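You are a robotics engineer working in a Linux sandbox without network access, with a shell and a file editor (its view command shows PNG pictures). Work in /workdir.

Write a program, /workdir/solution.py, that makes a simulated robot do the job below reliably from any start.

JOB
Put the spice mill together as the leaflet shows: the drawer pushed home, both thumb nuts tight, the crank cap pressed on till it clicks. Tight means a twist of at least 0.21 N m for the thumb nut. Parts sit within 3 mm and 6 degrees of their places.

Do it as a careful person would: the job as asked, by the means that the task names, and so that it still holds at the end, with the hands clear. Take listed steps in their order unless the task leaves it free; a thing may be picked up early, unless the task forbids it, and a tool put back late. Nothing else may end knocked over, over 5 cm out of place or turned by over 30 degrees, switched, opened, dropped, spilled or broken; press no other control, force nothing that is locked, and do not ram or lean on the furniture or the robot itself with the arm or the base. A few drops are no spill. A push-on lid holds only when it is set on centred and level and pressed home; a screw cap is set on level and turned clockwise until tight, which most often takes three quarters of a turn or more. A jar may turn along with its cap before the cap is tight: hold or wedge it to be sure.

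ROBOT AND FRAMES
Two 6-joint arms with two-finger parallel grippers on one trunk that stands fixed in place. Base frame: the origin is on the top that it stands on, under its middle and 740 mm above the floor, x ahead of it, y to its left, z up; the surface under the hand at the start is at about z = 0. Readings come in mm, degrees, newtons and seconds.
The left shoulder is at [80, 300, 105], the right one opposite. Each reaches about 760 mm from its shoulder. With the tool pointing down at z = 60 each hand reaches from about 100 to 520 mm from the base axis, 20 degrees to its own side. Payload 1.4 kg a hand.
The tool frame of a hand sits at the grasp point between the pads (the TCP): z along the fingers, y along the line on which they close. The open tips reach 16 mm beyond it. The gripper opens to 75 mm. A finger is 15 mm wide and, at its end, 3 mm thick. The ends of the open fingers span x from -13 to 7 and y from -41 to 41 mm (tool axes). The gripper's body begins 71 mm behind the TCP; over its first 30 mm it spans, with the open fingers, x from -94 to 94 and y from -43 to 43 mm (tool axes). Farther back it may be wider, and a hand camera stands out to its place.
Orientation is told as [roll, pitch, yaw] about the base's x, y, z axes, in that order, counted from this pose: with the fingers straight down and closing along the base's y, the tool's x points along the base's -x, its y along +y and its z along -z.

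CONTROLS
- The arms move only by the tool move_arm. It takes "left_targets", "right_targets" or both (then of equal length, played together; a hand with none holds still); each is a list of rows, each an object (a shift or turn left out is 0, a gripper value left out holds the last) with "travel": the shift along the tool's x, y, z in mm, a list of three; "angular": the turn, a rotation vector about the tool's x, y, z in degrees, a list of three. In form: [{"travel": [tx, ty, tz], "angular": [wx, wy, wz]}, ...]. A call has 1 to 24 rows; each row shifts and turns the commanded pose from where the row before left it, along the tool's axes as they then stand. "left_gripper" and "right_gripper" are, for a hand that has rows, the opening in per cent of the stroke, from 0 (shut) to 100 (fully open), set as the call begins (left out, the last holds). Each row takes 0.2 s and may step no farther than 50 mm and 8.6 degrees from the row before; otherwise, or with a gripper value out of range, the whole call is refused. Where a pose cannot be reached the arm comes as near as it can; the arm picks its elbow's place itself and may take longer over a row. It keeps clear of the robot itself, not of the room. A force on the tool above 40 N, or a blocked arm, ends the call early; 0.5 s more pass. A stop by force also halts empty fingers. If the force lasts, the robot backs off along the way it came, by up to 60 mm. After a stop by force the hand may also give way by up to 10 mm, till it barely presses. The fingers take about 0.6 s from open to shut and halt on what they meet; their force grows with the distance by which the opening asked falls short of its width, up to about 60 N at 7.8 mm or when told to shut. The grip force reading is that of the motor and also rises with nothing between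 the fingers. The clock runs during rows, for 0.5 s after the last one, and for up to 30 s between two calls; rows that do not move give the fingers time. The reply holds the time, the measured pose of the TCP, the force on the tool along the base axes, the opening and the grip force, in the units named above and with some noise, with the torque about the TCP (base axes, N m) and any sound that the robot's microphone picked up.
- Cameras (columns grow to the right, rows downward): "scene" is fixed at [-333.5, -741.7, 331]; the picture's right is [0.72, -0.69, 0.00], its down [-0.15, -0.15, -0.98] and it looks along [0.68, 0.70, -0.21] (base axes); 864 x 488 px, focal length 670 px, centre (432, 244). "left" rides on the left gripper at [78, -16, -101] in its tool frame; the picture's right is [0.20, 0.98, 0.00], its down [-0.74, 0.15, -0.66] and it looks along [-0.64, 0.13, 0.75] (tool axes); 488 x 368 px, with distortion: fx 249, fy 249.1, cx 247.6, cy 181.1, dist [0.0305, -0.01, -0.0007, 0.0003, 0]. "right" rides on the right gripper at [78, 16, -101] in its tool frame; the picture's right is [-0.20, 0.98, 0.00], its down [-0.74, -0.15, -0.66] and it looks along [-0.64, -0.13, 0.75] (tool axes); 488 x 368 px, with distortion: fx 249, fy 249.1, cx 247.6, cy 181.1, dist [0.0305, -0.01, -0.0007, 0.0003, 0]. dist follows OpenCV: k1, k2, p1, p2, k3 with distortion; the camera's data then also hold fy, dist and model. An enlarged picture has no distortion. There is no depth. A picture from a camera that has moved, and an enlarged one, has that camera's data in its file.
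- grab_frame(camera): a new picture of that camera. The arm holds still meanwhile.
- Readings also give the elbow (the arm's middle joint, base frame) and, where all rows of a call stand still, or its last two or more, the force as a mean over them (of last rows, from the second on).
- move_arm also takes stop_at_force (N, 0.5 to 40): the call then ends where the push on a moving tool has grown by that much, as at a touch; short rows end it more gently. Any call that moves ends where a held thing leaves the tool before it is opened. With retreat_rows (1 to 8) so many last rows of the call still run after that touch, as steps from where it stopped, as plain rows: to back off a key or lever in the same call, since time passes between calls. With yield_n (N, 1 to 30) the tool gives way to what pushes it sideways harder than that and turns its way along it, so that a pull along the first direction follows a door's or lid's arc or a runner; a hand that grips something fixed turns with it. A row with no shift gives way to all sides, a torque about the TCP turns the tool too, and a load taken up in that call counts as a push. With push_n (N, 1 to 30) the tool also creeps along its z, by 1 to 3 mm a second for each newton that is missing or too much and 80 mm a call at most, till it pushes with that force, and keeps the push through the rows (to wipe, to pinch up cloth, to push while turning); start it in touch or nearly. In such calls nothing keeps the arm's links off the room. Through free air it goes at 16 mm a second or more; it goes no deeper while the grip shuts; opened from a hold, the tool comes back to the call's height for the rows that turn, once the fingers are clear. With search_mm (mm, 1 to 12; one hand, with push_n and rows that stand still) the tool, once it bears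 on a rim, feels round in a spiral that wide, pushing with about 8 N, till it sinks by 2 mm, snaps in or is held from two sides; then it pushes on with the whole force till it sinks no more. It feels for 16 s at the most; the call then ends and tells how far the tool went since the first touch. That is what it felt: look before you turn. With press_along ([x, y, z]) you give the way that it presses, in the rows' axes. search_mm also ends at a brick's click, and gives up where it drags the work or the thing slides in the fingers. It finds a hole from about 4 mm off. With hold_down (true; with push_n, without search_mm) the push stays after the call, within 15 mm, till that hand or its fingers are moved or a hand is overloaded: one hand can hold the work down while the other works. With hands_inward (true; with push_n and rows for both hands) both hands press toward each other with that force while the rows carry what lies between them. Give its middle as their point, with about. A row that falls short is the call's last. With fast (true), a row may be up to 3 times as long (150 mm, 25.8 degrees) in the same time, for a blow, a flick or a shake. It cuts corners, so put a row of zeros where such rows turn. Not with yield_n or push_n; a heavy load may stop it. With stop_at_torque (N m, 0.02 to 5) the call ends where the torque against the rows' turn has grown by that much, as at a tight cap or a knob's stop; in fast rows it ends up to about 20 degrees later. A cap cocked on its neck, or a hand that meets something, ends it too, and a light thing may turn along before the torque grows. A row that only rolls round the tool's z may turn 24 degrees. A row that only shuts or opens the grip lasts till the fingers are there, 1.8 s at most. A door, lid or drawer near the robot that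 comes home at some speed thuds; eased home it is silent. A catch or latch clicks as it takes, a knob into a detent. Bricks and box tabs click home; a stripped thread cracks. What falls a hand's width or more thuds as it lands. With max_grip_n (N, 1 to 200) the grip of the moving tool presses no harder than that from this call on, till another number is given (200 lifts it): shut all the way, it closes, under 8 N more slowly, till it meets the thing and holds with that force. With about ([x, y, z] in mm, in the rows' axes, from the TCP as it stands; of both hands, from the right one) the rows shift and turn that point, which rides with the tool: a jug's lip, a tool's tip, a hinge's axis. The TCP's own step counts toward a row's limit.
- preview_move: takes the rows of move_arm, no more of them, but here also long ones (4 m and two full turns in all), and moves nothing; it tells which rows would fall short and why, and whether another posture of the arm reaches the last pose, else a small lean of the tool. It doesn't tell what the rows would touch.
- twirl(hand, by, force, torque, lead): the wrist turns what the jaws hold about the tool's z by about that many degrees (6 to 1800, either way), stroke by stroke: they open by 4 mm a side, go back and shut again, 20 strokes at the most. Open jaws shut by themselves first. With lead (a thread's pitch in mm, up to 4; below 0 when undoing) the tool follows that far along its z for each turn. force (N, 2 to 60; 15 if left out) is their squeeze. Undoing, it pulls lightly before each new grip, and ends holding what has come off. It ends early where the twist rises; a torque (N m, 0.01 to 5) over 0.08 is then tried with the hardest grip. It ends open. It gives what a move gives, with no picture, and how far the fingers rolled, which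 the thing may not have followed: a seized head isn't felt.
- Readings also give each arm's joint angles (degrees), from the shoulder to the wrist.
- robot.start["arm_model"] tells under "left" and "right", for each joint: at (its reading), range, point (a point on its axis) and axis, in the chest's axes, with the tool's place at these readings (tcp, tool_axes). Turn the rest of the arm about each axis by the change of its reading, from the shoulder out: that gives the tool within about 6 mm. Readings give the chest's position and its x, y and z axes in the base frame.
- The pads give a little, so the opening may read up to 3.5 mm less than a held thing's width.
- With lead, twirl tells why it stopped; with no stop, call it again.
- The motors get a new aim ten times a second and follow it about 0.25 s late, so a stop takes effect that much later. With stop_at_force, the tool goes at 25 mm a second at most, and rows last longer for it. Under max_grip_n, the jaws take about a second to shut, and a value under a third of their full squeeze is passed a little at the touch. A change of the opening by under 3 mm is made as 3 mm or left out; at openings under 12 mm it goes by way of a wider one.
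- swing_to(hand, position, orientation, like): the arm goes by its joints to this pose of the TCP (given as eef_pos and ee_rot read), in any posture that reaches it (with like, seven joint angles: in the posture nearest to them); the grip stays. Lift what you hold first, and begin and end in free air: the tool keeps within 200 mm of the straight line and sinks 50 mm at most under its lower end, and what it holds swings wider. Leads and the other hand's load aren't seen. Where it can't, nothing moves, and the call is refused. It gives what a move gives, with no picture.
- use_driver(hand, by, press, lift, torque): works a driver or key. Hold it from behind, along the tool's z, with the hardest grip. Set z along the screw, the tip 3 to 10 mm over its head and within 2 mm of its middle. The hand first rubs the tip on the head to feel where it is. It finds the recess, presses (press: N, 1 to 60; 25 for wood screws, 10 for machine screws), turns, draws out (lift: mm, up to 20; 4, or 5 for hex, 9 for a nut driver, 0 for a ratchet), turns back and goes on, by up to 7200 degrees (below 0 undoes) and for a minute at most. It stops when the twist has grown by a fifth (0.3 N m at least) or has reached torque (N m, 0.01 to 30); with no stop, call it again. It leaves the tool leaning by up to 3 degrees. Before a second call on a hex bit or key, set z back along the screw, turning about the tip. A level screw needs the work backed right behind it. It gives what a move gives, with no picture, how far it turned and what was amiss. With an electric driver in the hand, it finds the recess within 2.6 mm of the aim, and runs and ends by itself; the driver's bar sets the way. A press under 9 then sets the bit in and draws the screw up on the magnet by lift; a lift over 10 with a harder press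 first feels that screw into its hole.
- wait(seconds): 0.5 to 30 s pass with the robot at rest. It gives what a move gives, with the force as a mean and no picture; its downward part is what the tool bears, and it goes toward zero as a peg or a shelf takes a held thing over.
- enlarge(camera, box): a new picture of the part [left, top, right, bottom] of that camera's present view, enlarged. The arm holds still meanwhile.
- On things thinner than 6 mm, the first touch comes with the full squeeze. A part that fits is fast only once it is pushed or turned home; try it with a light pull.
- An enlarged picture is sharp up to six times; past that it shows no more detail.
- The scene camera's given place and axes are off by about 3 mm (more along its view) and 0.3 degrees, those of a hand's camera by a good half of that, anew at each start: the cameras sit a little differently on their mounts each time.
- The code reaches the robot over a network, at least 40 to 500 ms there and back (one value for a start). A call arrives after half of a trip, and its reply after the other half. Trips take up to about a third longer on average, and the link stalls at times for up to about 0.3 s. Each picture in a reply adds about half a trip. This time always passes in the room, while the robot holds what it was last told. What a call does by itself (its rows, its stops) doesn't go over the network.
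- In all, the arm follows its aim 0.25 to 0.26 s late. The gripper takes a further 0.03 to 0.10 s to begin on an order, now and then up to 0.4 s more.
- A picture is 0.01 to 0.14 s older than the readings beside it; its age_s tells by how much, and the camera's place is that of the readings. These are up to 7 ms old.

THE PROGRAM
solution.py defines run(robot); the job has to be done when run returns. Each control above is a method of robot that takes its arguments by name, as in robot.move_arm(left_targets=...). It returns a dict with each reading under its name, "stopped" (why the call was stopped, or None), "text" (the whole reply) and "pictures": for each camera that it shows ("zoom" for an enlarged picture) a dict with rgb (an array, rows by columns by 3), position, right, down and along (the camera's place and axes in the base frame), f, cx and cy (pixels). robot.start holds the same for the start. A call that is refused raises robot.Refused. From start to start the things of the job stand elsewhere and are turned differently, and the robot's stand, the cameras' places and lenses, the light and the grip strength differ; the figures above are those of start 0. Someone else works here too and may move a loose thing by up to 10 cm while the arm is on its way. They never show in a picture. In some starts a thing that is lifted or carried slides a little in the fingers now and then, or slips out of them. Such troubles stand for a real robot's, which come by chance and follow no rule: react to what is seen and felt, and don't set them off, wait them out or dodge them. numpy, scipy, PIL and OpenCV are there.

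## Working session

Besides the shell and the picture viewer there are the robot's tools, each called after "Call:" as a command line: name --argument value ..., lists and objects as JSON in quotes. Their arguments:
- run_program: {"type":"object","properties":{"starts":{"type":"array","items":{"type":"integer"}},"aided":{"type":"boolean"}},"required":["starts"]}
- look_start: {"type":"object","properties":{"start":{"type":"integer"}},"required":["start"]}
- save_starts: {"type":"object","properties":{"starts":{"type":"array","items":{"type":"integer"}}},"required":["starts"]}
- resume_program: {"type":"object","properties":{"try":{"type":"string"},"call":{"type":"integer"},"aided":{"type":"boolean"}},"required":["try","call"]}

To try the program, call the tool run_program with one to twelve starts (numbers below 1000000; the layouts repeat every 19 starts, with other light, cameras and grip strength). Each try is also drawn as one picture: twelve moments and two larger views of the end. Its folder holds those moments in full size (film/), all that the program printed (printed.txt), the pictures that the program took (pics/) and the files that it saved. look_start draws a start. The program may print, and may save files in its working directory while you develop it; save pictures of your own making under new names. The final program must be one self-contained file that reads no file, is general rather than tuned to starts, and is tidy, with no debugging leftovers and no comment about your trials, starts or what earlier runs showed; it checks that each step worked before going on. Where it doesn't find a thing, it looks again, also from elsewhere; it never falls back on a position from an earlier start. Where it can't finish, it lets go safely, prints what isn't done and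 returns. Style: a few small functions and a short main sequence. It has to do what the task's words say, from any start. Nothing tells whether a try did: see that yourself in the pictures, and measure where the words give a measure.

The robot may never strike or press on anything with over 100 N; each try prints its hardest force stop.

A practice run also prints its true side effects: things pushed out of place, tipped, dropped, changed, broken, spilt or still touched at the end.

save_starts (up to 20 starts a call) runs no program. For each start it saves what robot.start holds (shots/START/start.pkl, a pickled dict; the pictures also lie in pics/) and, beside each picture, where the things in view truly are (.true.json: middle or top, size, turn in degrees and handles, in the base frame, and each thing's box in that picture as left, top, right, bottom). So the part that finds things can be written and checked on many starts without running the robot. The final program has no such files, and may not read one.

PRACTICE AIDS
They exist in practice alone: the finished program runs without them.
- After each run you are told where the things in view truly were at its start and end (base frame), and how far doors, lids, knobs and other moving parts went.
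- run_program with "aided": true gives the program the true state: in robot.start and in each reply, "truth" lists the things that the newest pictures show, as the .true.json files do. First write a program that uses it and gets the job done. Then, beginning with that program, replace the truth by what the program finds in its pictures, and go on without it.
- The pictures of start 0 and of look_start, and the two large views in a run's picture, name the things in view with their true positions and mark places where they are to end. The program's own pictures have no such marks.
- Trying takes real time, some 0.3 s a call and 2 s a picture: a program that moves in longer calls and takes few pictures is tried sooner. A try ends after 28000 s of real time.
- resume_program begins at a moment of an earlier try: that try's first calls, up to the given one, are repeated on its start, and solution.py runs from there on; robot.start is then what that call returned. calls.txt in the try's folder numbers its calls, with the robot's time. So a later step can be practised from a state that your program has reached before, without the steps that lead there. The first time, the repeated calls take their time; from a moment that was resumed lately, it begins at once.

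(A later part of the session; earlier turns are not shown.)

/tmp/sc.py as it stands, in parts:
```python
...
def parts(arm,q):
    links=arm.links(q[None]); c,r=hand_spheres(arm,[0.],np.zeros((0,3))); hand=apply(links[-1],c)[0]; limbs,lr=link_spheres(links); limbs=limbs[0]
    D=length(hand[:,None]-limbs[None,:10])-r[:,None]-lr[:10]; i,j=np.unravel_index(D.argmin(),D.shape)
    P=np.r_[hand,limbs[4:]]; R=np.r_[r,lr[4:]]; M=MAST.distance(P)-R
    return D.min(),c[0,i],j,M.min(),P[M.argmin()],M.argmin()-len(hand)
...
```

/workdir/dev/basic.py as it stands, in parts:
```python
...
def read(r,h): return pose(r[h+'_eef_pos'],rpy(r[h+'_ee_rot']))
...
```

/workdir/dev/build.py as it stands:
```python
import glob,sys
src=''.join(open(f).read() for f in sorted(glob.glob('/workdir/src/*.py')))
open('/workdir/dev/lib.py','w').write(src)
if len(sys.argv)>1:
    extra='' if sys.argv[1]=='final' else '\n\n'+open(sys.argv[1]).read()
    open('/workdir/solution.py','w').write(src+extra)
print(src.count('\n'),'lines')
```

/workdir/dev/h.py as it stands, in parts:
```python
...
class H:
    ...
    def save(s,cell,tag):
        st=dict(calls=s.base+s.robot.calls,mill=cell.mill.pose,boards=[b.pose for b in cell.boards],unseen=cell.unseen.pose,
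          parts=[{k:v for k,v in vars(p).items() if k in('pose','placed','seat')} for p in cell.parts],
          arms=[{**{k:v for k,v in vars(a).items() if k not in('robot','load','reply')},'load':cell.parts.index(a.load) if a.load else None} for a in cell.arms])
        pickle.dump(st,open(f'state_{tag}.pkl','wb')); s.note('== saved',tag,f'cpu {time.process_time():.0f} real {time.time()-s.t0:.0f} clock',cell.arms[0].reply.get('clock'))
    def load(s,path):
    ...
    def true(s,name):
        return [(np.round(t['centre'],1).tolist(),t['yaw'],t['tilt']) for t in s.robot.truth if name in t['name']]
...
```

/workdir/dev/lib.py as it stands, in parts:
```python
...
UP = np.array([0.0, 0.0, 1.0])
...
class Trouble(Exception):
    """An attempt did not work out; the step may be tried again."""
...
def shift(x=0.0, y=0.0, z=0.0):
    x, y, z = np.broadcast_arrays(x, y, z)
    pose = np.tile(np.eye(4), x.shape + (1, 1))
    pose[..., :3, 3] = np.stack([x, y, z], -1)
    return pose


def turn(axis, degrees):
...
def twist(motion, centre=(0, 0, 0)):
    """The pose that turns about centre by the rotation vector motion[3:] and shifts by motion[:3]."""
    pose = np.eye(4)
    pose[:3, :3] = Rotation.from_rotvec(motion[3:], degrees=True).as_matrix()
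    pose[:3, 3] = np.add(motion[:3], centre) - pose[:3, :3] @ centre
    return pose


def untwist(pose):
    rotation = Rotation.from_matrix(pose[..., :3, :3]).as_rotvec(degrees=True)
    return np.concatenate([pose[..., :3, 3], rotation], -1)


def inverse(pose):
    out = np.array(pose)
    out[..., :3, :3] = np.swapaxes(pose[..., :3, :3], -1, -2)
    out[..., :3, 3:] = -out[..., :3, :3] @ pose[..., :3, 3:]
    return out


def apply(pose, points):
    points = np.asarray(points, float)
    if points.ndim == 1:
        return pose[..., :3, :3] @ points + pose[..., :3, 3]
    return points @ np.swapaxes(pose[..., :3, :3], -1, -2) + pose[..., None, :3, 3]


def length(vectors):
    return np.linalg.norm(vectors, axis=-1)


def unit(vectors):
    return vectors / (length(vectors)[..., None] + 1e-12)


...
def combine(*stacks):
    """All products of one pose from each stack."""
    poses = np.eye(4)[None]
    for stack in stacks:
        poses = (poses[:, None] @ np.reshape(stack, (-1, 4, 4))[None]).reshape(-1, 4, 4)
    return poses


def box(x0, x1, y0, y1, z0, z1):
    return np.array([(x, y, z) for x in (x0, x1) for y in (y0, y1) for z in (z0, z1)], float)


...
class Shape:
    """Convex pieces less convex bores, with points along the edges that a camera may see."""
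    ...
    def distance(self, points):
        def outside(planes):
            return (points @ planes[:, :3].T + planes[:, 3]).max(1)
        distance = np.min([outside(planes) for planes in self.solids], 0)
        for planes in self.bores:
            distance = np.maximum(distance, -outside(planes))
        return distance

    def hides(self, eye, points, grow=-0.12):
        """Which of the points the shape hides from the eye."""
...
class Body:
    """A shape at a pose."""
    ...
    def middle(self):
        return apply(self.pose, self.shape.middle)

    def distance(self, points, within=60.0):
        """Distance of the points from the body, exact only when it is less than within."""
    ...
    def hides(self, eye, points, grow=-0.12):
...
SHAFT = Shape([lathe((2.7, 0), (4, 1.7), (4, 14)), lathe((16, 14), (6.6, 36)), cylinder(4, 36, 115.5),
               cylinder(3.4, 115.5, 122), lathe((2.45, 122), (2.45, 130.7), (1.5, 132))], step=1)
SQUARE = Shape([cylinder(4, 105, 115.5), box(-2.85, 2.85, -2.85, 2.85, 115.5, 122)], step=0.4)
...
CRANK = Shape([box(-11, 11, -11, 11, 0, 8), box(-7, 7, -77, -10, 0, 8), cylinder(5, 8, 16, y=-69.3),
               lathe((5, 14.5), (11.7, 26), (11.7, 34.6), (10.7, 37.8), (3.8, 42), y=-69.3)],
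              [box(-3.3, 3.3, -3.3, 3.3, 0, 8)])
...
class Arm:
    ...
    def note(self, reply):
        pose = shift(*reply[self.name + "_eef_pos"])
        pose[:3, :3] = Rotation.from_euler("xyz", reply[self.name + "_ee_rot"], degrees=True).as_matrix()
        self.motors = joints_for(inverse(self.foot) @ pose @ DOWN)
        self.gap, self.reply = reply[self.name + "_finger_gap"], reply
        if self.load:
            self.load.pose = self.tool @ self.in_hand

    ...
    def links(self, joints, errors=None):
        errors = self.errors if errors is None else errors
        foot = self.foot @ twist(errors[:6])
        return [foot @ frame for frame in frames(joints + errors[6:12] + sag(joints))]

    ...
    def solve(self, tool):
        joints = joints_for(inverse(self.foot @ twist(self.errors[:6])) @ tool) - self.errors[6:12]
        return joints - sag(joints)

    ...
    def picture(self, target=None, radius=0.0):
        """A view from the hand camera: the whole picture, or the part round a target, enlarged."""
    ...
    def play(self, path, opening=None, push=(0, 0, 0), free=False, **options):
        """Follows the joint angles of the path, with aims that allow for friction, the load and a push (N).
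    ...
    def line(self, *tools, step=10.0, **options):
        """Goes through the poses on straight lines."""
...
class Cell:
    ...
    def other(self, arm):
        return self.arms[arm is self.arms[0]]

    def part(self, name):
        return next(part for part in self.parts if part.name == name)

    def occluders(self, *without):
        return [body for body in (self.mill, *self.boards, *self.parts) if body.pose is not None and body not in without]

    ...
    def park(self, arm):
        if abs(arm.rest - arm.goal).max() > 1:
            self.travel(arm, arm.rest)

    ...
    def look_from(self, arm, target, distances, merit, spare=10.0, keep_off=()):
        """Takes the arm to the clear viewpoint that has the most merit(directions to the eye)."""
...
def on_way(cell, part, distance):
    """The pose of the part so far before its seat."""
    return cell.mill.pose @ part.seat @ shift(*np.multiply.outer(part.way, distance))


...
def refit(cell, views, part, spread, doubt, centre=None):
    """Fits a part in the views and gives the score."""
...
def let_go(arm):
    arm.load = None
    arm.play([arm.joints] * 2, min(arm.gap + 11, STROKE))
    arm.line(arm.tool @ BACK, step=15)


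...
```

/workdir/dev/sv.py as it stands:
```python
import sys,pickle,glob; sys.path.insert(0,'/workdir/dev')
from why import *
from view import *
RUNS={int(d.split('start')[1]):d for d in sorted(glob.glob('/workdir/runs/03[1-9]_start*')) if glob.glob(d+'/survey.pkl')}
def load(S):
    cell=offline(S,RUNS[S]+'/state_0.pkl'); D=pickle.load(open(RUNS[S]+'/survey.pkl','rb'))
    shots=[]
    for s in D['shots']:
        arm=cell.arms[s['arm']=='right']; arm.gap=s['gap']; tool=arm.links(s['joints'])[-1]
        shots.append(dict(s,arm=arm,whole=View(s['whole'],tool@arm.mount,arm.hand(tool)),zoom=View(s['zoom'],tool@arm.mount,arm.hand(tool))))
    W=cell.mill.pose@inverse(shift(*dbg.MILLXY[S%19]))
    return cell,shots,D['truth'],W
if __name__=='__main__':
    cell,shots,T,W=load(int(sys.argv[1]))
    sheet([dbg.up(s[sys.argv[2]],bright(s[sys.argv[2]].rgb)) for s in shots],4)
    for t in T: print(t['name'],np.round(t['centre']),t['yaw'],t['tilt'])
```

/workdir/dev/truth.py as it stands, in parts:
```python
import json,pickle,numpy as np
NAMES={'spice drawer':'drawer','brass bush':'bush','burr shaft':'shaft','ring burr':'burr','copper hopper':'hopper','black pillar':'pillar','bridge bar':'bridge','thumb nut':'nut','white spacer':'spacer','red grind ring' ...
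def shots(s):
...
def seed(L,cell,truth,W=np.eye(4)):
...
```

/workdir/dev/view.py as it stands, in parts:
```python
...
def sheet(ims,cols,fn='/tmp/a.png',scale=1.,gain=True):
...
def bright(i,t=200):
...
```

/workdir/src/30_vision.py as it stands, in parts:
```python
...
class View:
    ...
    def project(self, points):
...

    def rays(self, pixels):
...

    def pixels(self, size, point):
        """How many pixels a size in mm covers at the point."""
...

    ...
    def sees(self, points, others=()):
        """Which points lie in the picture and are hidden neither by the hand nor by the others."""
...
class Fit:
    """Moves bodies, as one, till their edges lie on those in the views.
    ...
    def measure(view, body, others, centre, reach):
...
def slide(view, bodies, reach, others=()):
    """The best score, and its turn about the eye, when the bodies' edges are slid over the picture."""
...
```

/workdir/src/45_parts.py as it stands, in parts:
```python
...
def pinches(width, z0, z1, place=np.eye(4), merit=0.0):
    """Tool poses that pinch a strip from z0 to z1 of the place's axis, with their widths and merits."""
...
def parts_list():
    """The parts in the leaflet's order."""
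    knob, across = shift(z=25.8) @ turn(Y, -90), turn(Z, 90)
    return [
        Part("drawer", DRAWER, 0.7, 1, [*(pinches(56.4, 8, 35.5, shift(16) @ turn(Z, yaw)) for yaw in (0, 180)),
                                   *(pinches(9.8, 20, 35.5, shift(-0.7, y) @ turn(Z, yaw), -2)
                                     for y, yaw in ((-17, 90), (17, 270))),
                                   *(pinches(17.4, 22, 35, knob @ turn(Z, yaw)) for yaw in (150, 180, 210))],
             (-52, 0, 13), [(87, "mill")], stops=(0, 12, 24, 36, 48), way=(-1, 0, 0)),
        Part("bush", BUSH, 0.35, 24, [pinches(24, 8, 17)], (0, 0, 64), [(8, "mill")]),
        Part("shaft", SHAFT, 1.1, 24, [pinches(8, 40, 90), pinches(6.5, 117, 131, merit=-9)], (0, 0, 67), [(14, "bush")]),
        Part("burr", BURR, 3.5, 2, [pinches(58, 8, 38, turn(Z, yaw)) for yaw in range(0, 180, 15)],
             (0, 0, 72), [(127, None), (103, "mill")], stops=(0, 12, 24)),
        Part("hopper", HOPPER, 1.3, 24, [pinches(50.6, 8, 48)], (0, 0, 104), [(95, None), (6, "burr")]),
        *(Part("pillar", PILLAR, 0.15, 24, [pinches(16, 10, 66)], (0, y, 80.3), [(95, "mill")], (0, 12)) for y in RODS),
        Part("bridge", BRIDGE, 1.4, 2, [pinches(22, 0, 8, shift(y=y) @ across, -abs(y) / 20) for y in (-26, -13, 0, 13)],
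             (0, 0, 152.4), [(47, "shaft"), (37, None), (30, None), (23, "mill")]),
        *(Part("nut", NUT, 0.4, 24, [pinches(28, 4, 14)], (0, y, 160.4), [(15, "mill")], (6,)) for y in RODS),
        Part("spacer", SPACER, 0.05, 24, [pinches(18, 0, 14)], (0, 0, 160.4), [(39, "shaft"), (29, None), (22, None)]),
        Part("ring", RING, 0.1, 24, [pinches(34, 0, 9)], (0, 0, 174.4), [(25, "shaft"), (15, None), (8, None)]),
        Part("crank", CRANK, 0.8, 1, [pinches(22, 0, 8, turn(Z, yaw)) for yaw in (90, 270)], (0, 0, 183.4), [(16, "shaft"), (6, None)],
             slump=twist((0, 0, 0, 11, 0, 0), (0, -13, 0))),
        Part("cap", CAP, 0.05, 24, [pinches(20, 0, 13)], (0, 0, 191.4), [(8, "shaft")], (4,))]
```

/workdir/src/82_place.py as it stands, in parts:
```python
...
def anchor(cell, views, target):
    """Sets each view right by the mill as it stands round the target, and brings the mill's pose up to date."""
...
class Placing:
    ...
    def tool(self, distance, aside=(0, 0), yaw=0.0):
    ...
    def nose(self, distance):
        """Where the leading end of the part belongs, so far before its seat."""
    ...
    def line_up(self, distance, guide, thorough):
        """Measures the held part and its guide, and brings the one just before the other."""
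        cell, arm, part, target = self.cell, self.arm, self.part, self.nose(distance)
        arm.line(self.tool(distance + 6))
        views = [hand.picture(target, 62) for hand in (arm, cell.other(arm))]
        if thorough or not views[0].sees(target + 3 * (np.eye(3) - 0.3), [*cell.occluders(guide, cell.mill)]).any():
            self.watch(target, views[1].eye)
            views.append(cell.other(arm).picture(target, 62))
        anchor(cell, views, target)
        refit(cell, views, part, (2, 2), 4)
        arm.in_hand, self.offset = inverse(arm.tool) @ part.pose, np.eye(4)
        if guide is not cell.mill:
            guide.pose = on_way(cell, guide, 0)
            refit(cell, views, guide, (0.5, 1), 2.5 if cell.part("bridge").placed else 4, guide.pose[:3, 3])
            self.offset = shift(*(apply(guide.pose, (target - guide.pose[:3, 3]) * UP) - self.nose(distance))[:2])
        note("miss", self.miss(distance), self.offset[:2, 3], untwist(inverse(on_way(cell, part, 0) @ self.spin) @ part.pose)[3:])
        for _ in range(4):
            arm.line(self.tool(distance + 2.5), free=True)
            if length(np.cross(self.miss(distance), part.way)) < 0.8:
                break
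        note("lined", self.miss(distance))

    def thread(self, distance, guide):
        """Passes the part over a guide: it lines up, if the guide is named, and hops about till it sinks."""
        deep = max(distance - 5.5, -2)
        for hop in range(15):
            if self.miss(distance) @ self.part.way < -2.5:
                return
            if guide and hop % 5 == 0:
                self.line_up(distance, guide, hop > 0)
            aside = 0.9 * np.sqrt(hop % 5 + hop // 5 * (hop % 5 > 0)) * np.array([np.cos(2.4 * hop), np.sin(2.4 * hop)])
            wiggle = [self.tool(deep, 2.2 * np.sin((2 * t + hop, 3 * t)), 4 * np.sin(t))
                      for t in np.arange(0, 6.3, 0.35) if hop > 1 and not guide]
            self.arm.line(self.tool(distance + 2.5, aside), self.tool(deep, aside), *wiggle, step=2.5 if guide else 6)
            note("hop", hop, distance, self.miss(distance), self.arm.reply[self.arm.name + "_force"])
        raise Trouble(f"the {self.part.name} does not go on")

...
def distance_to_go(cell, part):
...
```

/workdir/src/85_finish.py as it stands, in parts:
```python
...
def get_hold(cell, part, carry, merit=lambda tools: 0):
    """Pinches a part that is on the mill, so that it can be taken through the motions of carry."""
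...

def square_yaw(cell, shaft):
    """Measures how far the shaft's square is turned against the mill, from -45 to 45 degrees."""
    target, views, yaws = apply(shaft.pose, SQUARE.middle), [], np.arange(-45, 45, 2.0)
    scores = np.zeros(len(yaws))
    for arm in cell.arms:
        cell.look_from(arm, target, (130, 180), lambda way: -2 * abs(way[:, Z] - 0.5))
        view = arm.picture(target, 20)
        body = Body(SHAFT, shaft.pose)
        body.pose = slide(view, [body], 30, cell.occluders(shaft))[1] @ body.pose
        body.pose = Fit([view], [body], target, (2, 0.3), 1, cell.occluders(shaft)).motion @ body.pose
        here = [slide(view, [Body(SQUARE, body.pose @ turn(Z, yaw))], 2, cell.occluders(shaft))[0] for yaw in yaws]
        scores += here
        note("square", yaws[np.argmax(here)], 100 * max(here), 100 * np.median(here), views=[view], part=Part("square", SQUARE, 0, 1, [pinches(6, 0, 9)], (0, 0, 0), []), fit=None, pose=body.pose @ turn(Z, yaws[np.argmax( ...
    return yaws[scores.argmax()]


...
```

```bash
cd /workdir; python3 - <<'E'
def sub(f,a,b,n=1):
    s=open(f).read(); assert a in s,(f,a); open(f,'w').write(s.replace(a,b,n))
sub('src/45_parts.py','[(8, "shaft")], (4,))','[(8, "crank")], (4,))')
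sub('src/45_parts.py','[pinches(22, 0, 8, turn(Z, yaw)) for yaw in (90, 270)]','[pinches(width, 0, 8, shift(y=y) @ turn(Z, yaw), y / 20)\n                                      for width, y in ((22, 0), (14, -32)) for yaw in (90, 270)]')
P='src/82_place.py'
sub(P,'''            guide.pose = on_way(cell, guide, 0)
            refit(cell, views, guide, (0.5, 1), 2.5 if cell.part("bridge").placed else 4, guide.pose[:3, 3])
            self.offset = shift(*(apply(guide.pose, (target - guide.pose[:3, 3]) * UP) - self.nose(distance))[:2])
''','''            seated = guide.pose = on_way(cell, guide, 0) @ guide.slump
            refit(cell, views, guide, (0.7, 1.5), 3, seated[:3, 3])
            self.offset = shift(*(apply(guide.pose @ inverse(seated), target) - target)[:2])
''')
sub(P,'''np.array([np.cos(2.4 * hop), np.sin(2.4 * hop)])
''','''np.array([np.cos(2.4 * hop), np.sin(2.4 * hop)])
            aside -= (hop % 5 > 0) * 1.3 * self.arm.tool[:2, Z] * self.part.way[Z]
''')
f='src/85_finish.py'; s=open(f).read()
s=s[:s.index('def square_yaw')]+'''def look_round(cell, target, distances, radius):
    """A view of the target from each hand, obliquely from above and across each other."""
    views = []
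    for arm in cell.arms:
        cell.look_from(arm, target, distances, lambda way: -2 * abs(way[:, Z] - 0.55) - sum(
            abs(way @ unit(view.eye - target)) for view in views))
        views.append(arm.picture(target, radius))
    return views


def square_yaw(cell, shaft):
    """Measures how far the shaft's square is turned against the mill, from -45 to 45 degrees."""
    shaft.pose, others = on_way(cell, shaft, 0), cell.occluders(shaft)
    target, yaws, scores = apply(shaft.pose, SQUARE.middle), np.arange(-45, 45, 2.0), 0
    for view in look_round(cell, target, (130, 180), 20):
        pose = slide(view, [shaft], view.pixels(4, target), others)[1] @ shaft.pose
        pose = Fit([view], [Body(SHAFT, pose)], target, (2, 0.3), 1, others).motion @ pose
        scores += np.array([slide(view, [Body(SQUARE, pose @ turn(Z, yaw))], 2, others)[0] for yaw in yaws])
        note("square", yaws[scores.argmax()], 100 * scores.max(), 100 * np.median(scores))
    return yaws[scores.argmax()]


def crank_yaw(cell, crank):
    """Measures how far the crank is turned against the mill."""
    seated = on_way(cell, crank, 0)
    views = anchor(cell, look_round(cell, apply(seated, CRANK.middle), (170, 240), 70), seated[:3, 3])
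    poses = combine(on_way(cell, crank, 0), turn(Z, np.arange(-24, 25, 4)), twist((0, 0, 0, 4, 0, 0), (0, -13, 0)))
    fits = [Fit(views, [Body(CRANK, pose)], pose[:3, 3], (1, 3), 3, cell.occluders(crank)) for pose in poses]
    crank.pose = max(((fit.score, fit.motion @ pose) for fit, pose in zip(fits, poses)), key=lambda option: option[0])[1]
    note("crank", max(fit.score for fit in fits), untwist(inverse(on_way(cell, crank, 0)) @ crank.pose), views=views, part=crank, pose=crank.pose)
    return untwist(inverse(on_way(cell, crank, 0)) @ crank.pose)[-1]


def turn_square(cell, part, measure, tolerance):
    """Turns a part about the mill's axis till it measures square with the mill."""
    for _ in range(4):
        yaw = measure(cell, part)
        if abs(yaw) < tolerance:
            return
        carry = cell.mill.pose @ turn(Z, np.linspace(0, -yaw, 5)[1:]) @ inverse(cell.mill.pose)
        arm = get_hold(cell, part, carry)
        arm.line(*carry @ arm.tool)
        let_go(arm)
    raise Trouble(f"the {part.name} does not stay square with the mill")


def press_on(cell, part):
    """Presses the cap down, ever harder, till it clicks."""
    arm = get_hold(cell, part, shift(z=[-2]), lambda tools: -30 * tools[:, Z, Z])
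    joints, clicked = arm.solve(shift(z=-2) @ arm.tool), False
    for force in range(6, 37, 3):
        arm.play([joints] * 3, push=-force * UP)
        note("press", force, distance_to_go(cell, part), arm.reply[arm.name + "_force"], untwist(inverse(arm.links(joints)[-1]) @ arm.tool), arm.reply["text"].split("chest axes")[-1][60:])
        clicked = any(sound in arm.reply["text"] for sound in ("snap", "click"))
        if clicked:
            break
    arm.play([joints] * 3)
    let_go(arm)
    if not clicked:
        raise Trouble("the cap did not click")
    part.pose = on_way(cell, part, 1)
'''
open(f,'w').write(s)
E
cat > dev/t13.py <<'E'
def run(robot):
    import sys,traceback,pickle; sys.path.insert(0,'/workdir/dev')
    import h
    H=h.H(globals(),robot); cell=H.load('/workdir/runs/041_start3/state_14a.pkl')
    try:
        press_on(cell,cell.parts[13]); H.save(cell,'14')
        def m(cell,p):
            y=crank_yaw(cell,p); note(str(H.true('crank')+H.true('shaft'))); return y
        turn_square(cell,cell.parts[12],m,1)
    except Trouble as e:
        note('TROUBLE',e)
    for arm in cell.arms: cell.park(arm)
E
python3 dev/build.py dev/t13.py; python3 -c "import solution"
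```

```text
1327 lines
```

Call:
resume_program --try "041_start3" --call 449 --aided true

```text
start 3: the program ran to its end; ended at 1010 s after 58 calls; force stops 0; side effects: none; picture: runs/042_start3/film.png
truly, at the start (base frame, mm): spice drawer middle [311.0, 249.0, 35.0], turned -173.0 degrees; brass bush middle [244.0, 164.0, 21.0], turned 32.0 degrees; burr shaft middle [504.0, 207.0, 78.0], turned 145.0 degrees; ring burr middle [454.0, 339.0, 31.0], turned 116.0 degrees; copper hopper middle [358.0, 142.0, 36.0], turned 109.0 degrees; black pillar middle [465.0, -374.0, 48.0], turned -90.0 degrees; black pillar middle [465.0, -434.0, 48.0], turned -90.0 degrees; bridge bar middle [265.0, -325.0, 24.0], turned -90.0 degrees; white spacer middle [365.0, -446.0, 19.0], turned 159.0 degrees; red grind ring middle [216.0, -303.0, 15.0], turned -52.0 degrees; mill crank middle [400.0, -314.0, 41.0], turned -90.0 degrees; thumb nut middle [479.0, -247.0, 19.0], turned 161.0 degrees; thumb nut middle [447.0, -298.0, 19.0], turned -18.0 degrees; red crank cap middle [308.0, -456.0, 21.0], turned 112.0 degrees; cream burr board middle [368.0, 251.0, 14.0], turned -87.0 degrees; cream parts board middle [365.0, -355.0, 13.0], turned -90.0 degrees
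truly, at the end (base frame, mm): spice drawer middle [360.0, -40.0, 35.0], turned -92.0 degrees; burr shaft middle [388.0, -40.0, 134.0], turned 87.0 degrees; ring burr middle [388.0, -40.0, 91.0], turned 89.0 degrees; copper hopper middle [388.0, -41.0, 128.0], turned 59.0 degrees; black pillar middle [389.0, 8.0, 116.0], turned -91.0 degrees; black pillar middle [387.0, -88.0, 116.0], turned -1.0 degrees; bridge bar middle [389.0, -40.0, 157.0], turned -91.0 degrees; white spacer middle [389.0, -40.0, 168.0], turned -123.0 degrees; red grind ring middle [389.0, -41.0, 179.0], turned 132.0 degrees; mill crank middle [388.0, -77.0, 202.0], turned -92.0 degrees; thumb nut middle [478.0, -247.0, 19.0], turned 161.0 degrees; thumb nut middle [447.0, -298.0, 19.0], turned -18.0 degrees; red crank cap middle [389.0, -41.0, 201.0], turned 165.0 degrees; cream parts board middle [365.0, -355.0, 13.0], turned -90.0 degrees; cream burr board middle [368.0, 251.0, 14.0], turned -87.0 degrees
```

```bash
cd /workdir/runs/042_start3; grep -v -E ' (slid|anchor) ' notes.txt | cut -c1-190 
```

```text
449 hold cap right 36.64 [ 0.5 0.1 -0.9]
454 fit cap 0.43 [-0.7 -0.  0.4 0.5 -0. -0. ]
456 fit cap 0.40 [-0.  0.  0.1 0.2 -0.1 -0. ]
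457 at grasp [ 0.4 0.4 -0.3 0.1 0.1 0. ] [ 4.7 -0. 17.1]
458 gripped 18.80 20.00 52.90 [ 0.  0.6 -0.5 -0. -0.  0. ]
459 press 6 0.31 [-0.6 0.3 5.2] [ 1.1 1.4 0.1 -0.1 0.3 -0.1] 
460 press 9 -0.40 [-0.4 -0.2 7.9] [ 2.3 2.2 0.2 -0.1 0.2 -0.2] 
461 press 12 -1.59 [-0.5 -1.3 10.1] [ 3.4 1.7 0.9 -0.  0.6 -0.4] 
462 press 15 -3.07 [-0.3 -0.1 12.5] [ 4.4 0.6 2.  0.1 0.9 -0.4] 
heard: snap
465 == saved 14 cpu 6 real 68 clock 885.70
469 slides [0.6 0.6] [-0.2 -1.  0.9] [0.7 0.2 0.9]
469 mill 0.48 [-0. -0. -0.  0. -0.  0.3]
469 crank 0.53 [-0.3 -0.5 -0.2 5.2 0.6 16. ]
469 [([397.0, -77.0, 202.0], -75.0, 5), ([388.0, -42.0, 201.0], -178.0, 2), ([388.0, -40.0, 134.0], 105.0, 2)]
469 hold crank left 10.10 [ 0.2 -0.7 -0.7]
474 fit crank 0.58 [-0.1 -0.3 -0.1 0. -0.4 -0.3]
476 fit crank 0.50 [ 0.2 -0.5 -0.4 0.1 -0. -0.2]
477 at grasp [-0.2 0.2 -0.  0. -0.1 0.2] [ 24.5  0. -12.8]
478 gripped 13.60 14.00 51.30 [-0.3 0.2 0.  0. -0.1 0.4]
485 slides [0.6 0.6] [ 0.7 -0.2 -0. ] [0.2 0.9 0.9]
485 mill 0.43 [ 0.4 -0.1 -0. -0.  0. -0.4]
485 crank 0.52 [ 1.7 0.6 0.7 4.2 -0.4 -9.6]
485 [([384.0, -76.0, 202.0], -101.0, 4), ([390.0, -40.0, 201.0], 156.0, 1), ([389.0, -39.0, 134.0], 79.0, 1)]
485 hold crank right 10.43 [ 0.1 0.6 -0.8]
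491 fit crank 0.55 [-0.4 -0.6 0. -0.  0.2 0.2]
493 fit crank 0.57 [-0.3 0.1 0.3 -0.1 -0.5 -0.1]
497 at grasp [ 0.9 -0.6 0.6 -0.  0.1 0. ] [-24.9  0.  29.7]
498 gripped 14.80 14.00 55.00 [ 0.8 -0.7 0.5 0.  0.1 0.1]
505 slides [0.6 0.6] [-1.9 -0.1 -1.4] [ 0.8 -0.2 0.4]
505 mill 0.47 [-0.  0.1 0.  0.  0.  0.4]
505 crank 0.54 [ 1.1 0.2 0.2 4.2 -0.6 -0.6]
505 [([388.0, -77.0, 202.0], -92.0, 4), ([389.0, -41.0, 201.0], 165.0, 1), ([388.0, -40.0, 134.0], 87.0, 1)]
```

```bash
cd /workdir
cat > dev/col.py <<'E'
from sv import *
import truth, collections
def inside(view,body,others,n=4000):
    px=view.project(apply(body.pose,np.concatenate(body.shape.pieces))); lo,hi=px.min(0).clip(0),np.minimum(px.max(0),view.size-1)
    if (hi<=lo).any(): return np.zeros((0,2),int)
    g=np.random.default_rng(0).uniform(lo,hi,(n,2)).round()
    far=view.eye+unit(view.rays(g))*(length(body.middle-view.eye)+body.shape.size)
    ok=body.hides(view.eye,far,-1.0)
    near=view.eye+unit(view.rays(g))*(length(body.middle-view.eye)-5)
    ok&=view.sees(near,others)
    return g[ok].astype(int)
if __name__=='__main__':
  rows=collections.defaultdict(list)
  for S in RUNS:
    cell,shots,T,W=load(S); truth.seed(L,cell,T,W)
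    for s in shots:
        v=s['zoom']; rgb=cv2.GaussianBlur(v.rgb,(0,0),1).astype(float)+3
        ref=None
        for b in cell.boards:
            if b.pose is None: continue
            g=inside(v,Body(Shape([box(-135,135,-110,110,9,12)],step=99),b.pose),[])
            if len(g)>300: ref=np.median(rgb[g[:,1],g[:,0]],0)
        if ref is None: continue
        rows['board'].append((S,s['arm'].name,*ref))
        pts=np.c_[np.random.uniform(130,540,3000),np.random.uniform(-650,650,3000),np.zeros(3000)]
        pts=pts[np.all([b.distance(pts)>15 for b in cell.occluders()],0)]; g=v.project(pts[v.sees(pts,cell.occluders())]).astype(int)
        if len(g)>20: rows['wood'].append((S,s['arm'].name,*np.median(rgb[g[:,1],g[:,0]],0)/ref))
        for p in cell.parts:
            if p.pose is None or 5<p.t['tilt']<170 or not v.sees(p.middle[None])[0]: continue
            sc,m=slide(v,[p],10); b=Body(p.shape,m@p.pose); g=inside(v,b,cell.occluders(p))
            if len(g)>50 and sc>0.3: rows[p.name].append((S,s['arm'].name,*np.median(rgb[g[:,1],g[:,0]],0)/ref))
  pickle.dump(rows,open('/tmp/col.pkl','wb'))
  for k,r in rows.items():
    c=np.log(np.array([x[2:] for x in r])); f=np.c_[c[:,0]-c[:,1],c[:,2]-c[:,1],c[:,1]]
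    print(f'{k:7s}',len(r),*[np.percentile(f[:,i],[0,5,50,95,100]) for i in range(3)])
E
cd dev; time python3 col.py
```

```text
board   165 [-0.07 -0.05 -0.01  0.05  0.09] [-0.18 -0.17 -0.1  -0.06 -0.01] [4.34 4.5  4.74 5.   5.11]
wood    163 [0.04 0.12 0.15 0.17 0.19] [-0.24 -0.22 -0.18 -0.13 -0.1 ] [-0.39 -0.31 -0.17  0.02  0.25]
shaft   27 [-0.01 -0.    0.02  0.06  0.1 ] [-0.12 -0.07 -0.02  0.02  0.03] [-0.74 -0.72 -0.61 -0.48 -0.46]
burr    32 [-0.15 -0.09 -0.04  0.    0.01] [-0.01  0.01  0.06  0.18  0.18] [-1.04 -1.   -0.83 -0.29  0.04]
hopper  31 [0.27 0.3  0.54 0.71 0.73] [-1.05 -0.88 -0.52 -0.22 -0.19] [-1.27 -1.2  -0.95 -0.62 -0.31]
drawer  56 [0.1  0.14 0.22 0.29 0.3 ] [-0.46 -0.36 -0.24 -0.07 -0.05] [-1.13 -1.02 -0.79 -0.52 -0.18]
bush    24 [0.16 0.19 0.23 0.26 0.27] [-1.13 -1.06 -0.95 -0.85 -0.8 ] [-0.52 -0.5   0.04  0.51  0.61]
pillar  80 [-0.06 -0.05 -0.02  0.02  0.02] [-0.07 -0.05  0.02  0.07  0.12] [-1.79 -1.73 -1.48 -0.92 -0.88]
nut     80 [0.09 0.11 0.19 0.25 0.32] [-1.17 -1.07 -0.84 -0.62 -0.57] [-0.85 -0.72 -0.15  0.38  0.56]
crank   49 [-0.09 -0.06 -0.02  0.18  0.23] [-0.16 -0.05  0.11  0.17  0.19] [-1.22 -1.06 -0.84 -0.75 -0.71]
cap     50 [0.69 0.75 0.86 0.94 0.97] [-0.1  -0.05  0.    0.04  0.05] [-1.21 -1.13 -0.94 -0.8  -0.78]
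bridge  43 [-0.1  -0.1  -0.03  0.01  0.02] [0.03 0.05 0.11 0.21 0.21] [-0.49 -0.42  0.17  0.7   0.82]
ring    18 [0.67 0.7  0.89 1.04 1.07] [-0.08 -0.06 -0.02  0.01  0.01] [-1.23 -1.21 -0.96 -0.62 -0.57]
spacer  47 [-0.57 -0.04 -0.02  0.03  0.09] [-0.2  -0.04  0.06  0.1   0.17] [-0.86 -0.65 -0.17  0.26  0.27]
real	0m44.068s
user	1m14.531s
sys	0m0.917s
```

```bash
cd /workdir/dev; cat > col2.py <<'E'
from sv import *
def classes(v):
    rgb=cv2.GaussianBlur(v.rgb,(0,0),0.8); t=np.log(rgb+3.0); bg=np.log(cv2.medianBlur(rgb,91)+3.0)
    a,b=t[...,0]-t[...,1],t[...,2]-t[...,1]; dL=(t-bg)[...,1]; db=b-(bg[...,2]-bg[...,1])
    box_=lambda a0,a1,b0,b1:(a>a0)&(a<a1)&(b>b0)&(b<b1)
    out=np.zeros_like(rgb)
    out[box_(-.1,.07,-.21,.02)]=(50,50,50)
    out[box_(.1,.55,-.75,-.12)&(dL<-.3)]=(120,70,20)
    g=box_(-.25,.12,-.22,.3)
    out[g&(dL<-.3)]=(0,0,255)
    out[g&(b>-.13)&((db>.07)|(dL>.25))&(dL>-.6)]=(255,255,255)
    out[box_(.33,1,-1.6,-.3)]=(255,128,0); out[box_(.5,2,-.3,.3)]=(255,0,0); out[box_(-.05,.4,-2.5,-.6)]=(255,255,0)
    return out
ims=[]
for S,k in [(2,0),(5,1),(11,4),(17,3),(0,6),(7,9),(12,7),(15,8)]:
    cell,shots,T,W=load(S); v=shots[min(k,len(shots)-1)]['whole']
    ims+=[dbg.up(v,bright(v.rgb)),dbg.up(v,classes(v))]
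    z=shots[0]['zoom']; w=shots[0]['whole']; p=np.array([[100.,100],[300,200],[50,300]]); q=w.project(z.eye+300*z.rays(p)).round().astype(int)
    print(cv2.blur(z.rgb,(21,21))[p[:,1].astype(int),p[:,0].astype(int),1],cv2.blur(w.rgb,(11,11))[q[:,1],q[:,0],1])
sheet(ims,4)
E
python3 col2.py
```

```text
[ 95 131  85] [ 85 117  73]
[119 109 113] [134 126 137]
[102 110  59] [89 97 51]
[89 95 31] [114 121  38]
[ 93 111  69] [ 85 104  63]
[108 144  62] [104 140  55]
[ 85 106  52] [ 84 108  50]
[ 91 110 104] [ 95 116 104]
```

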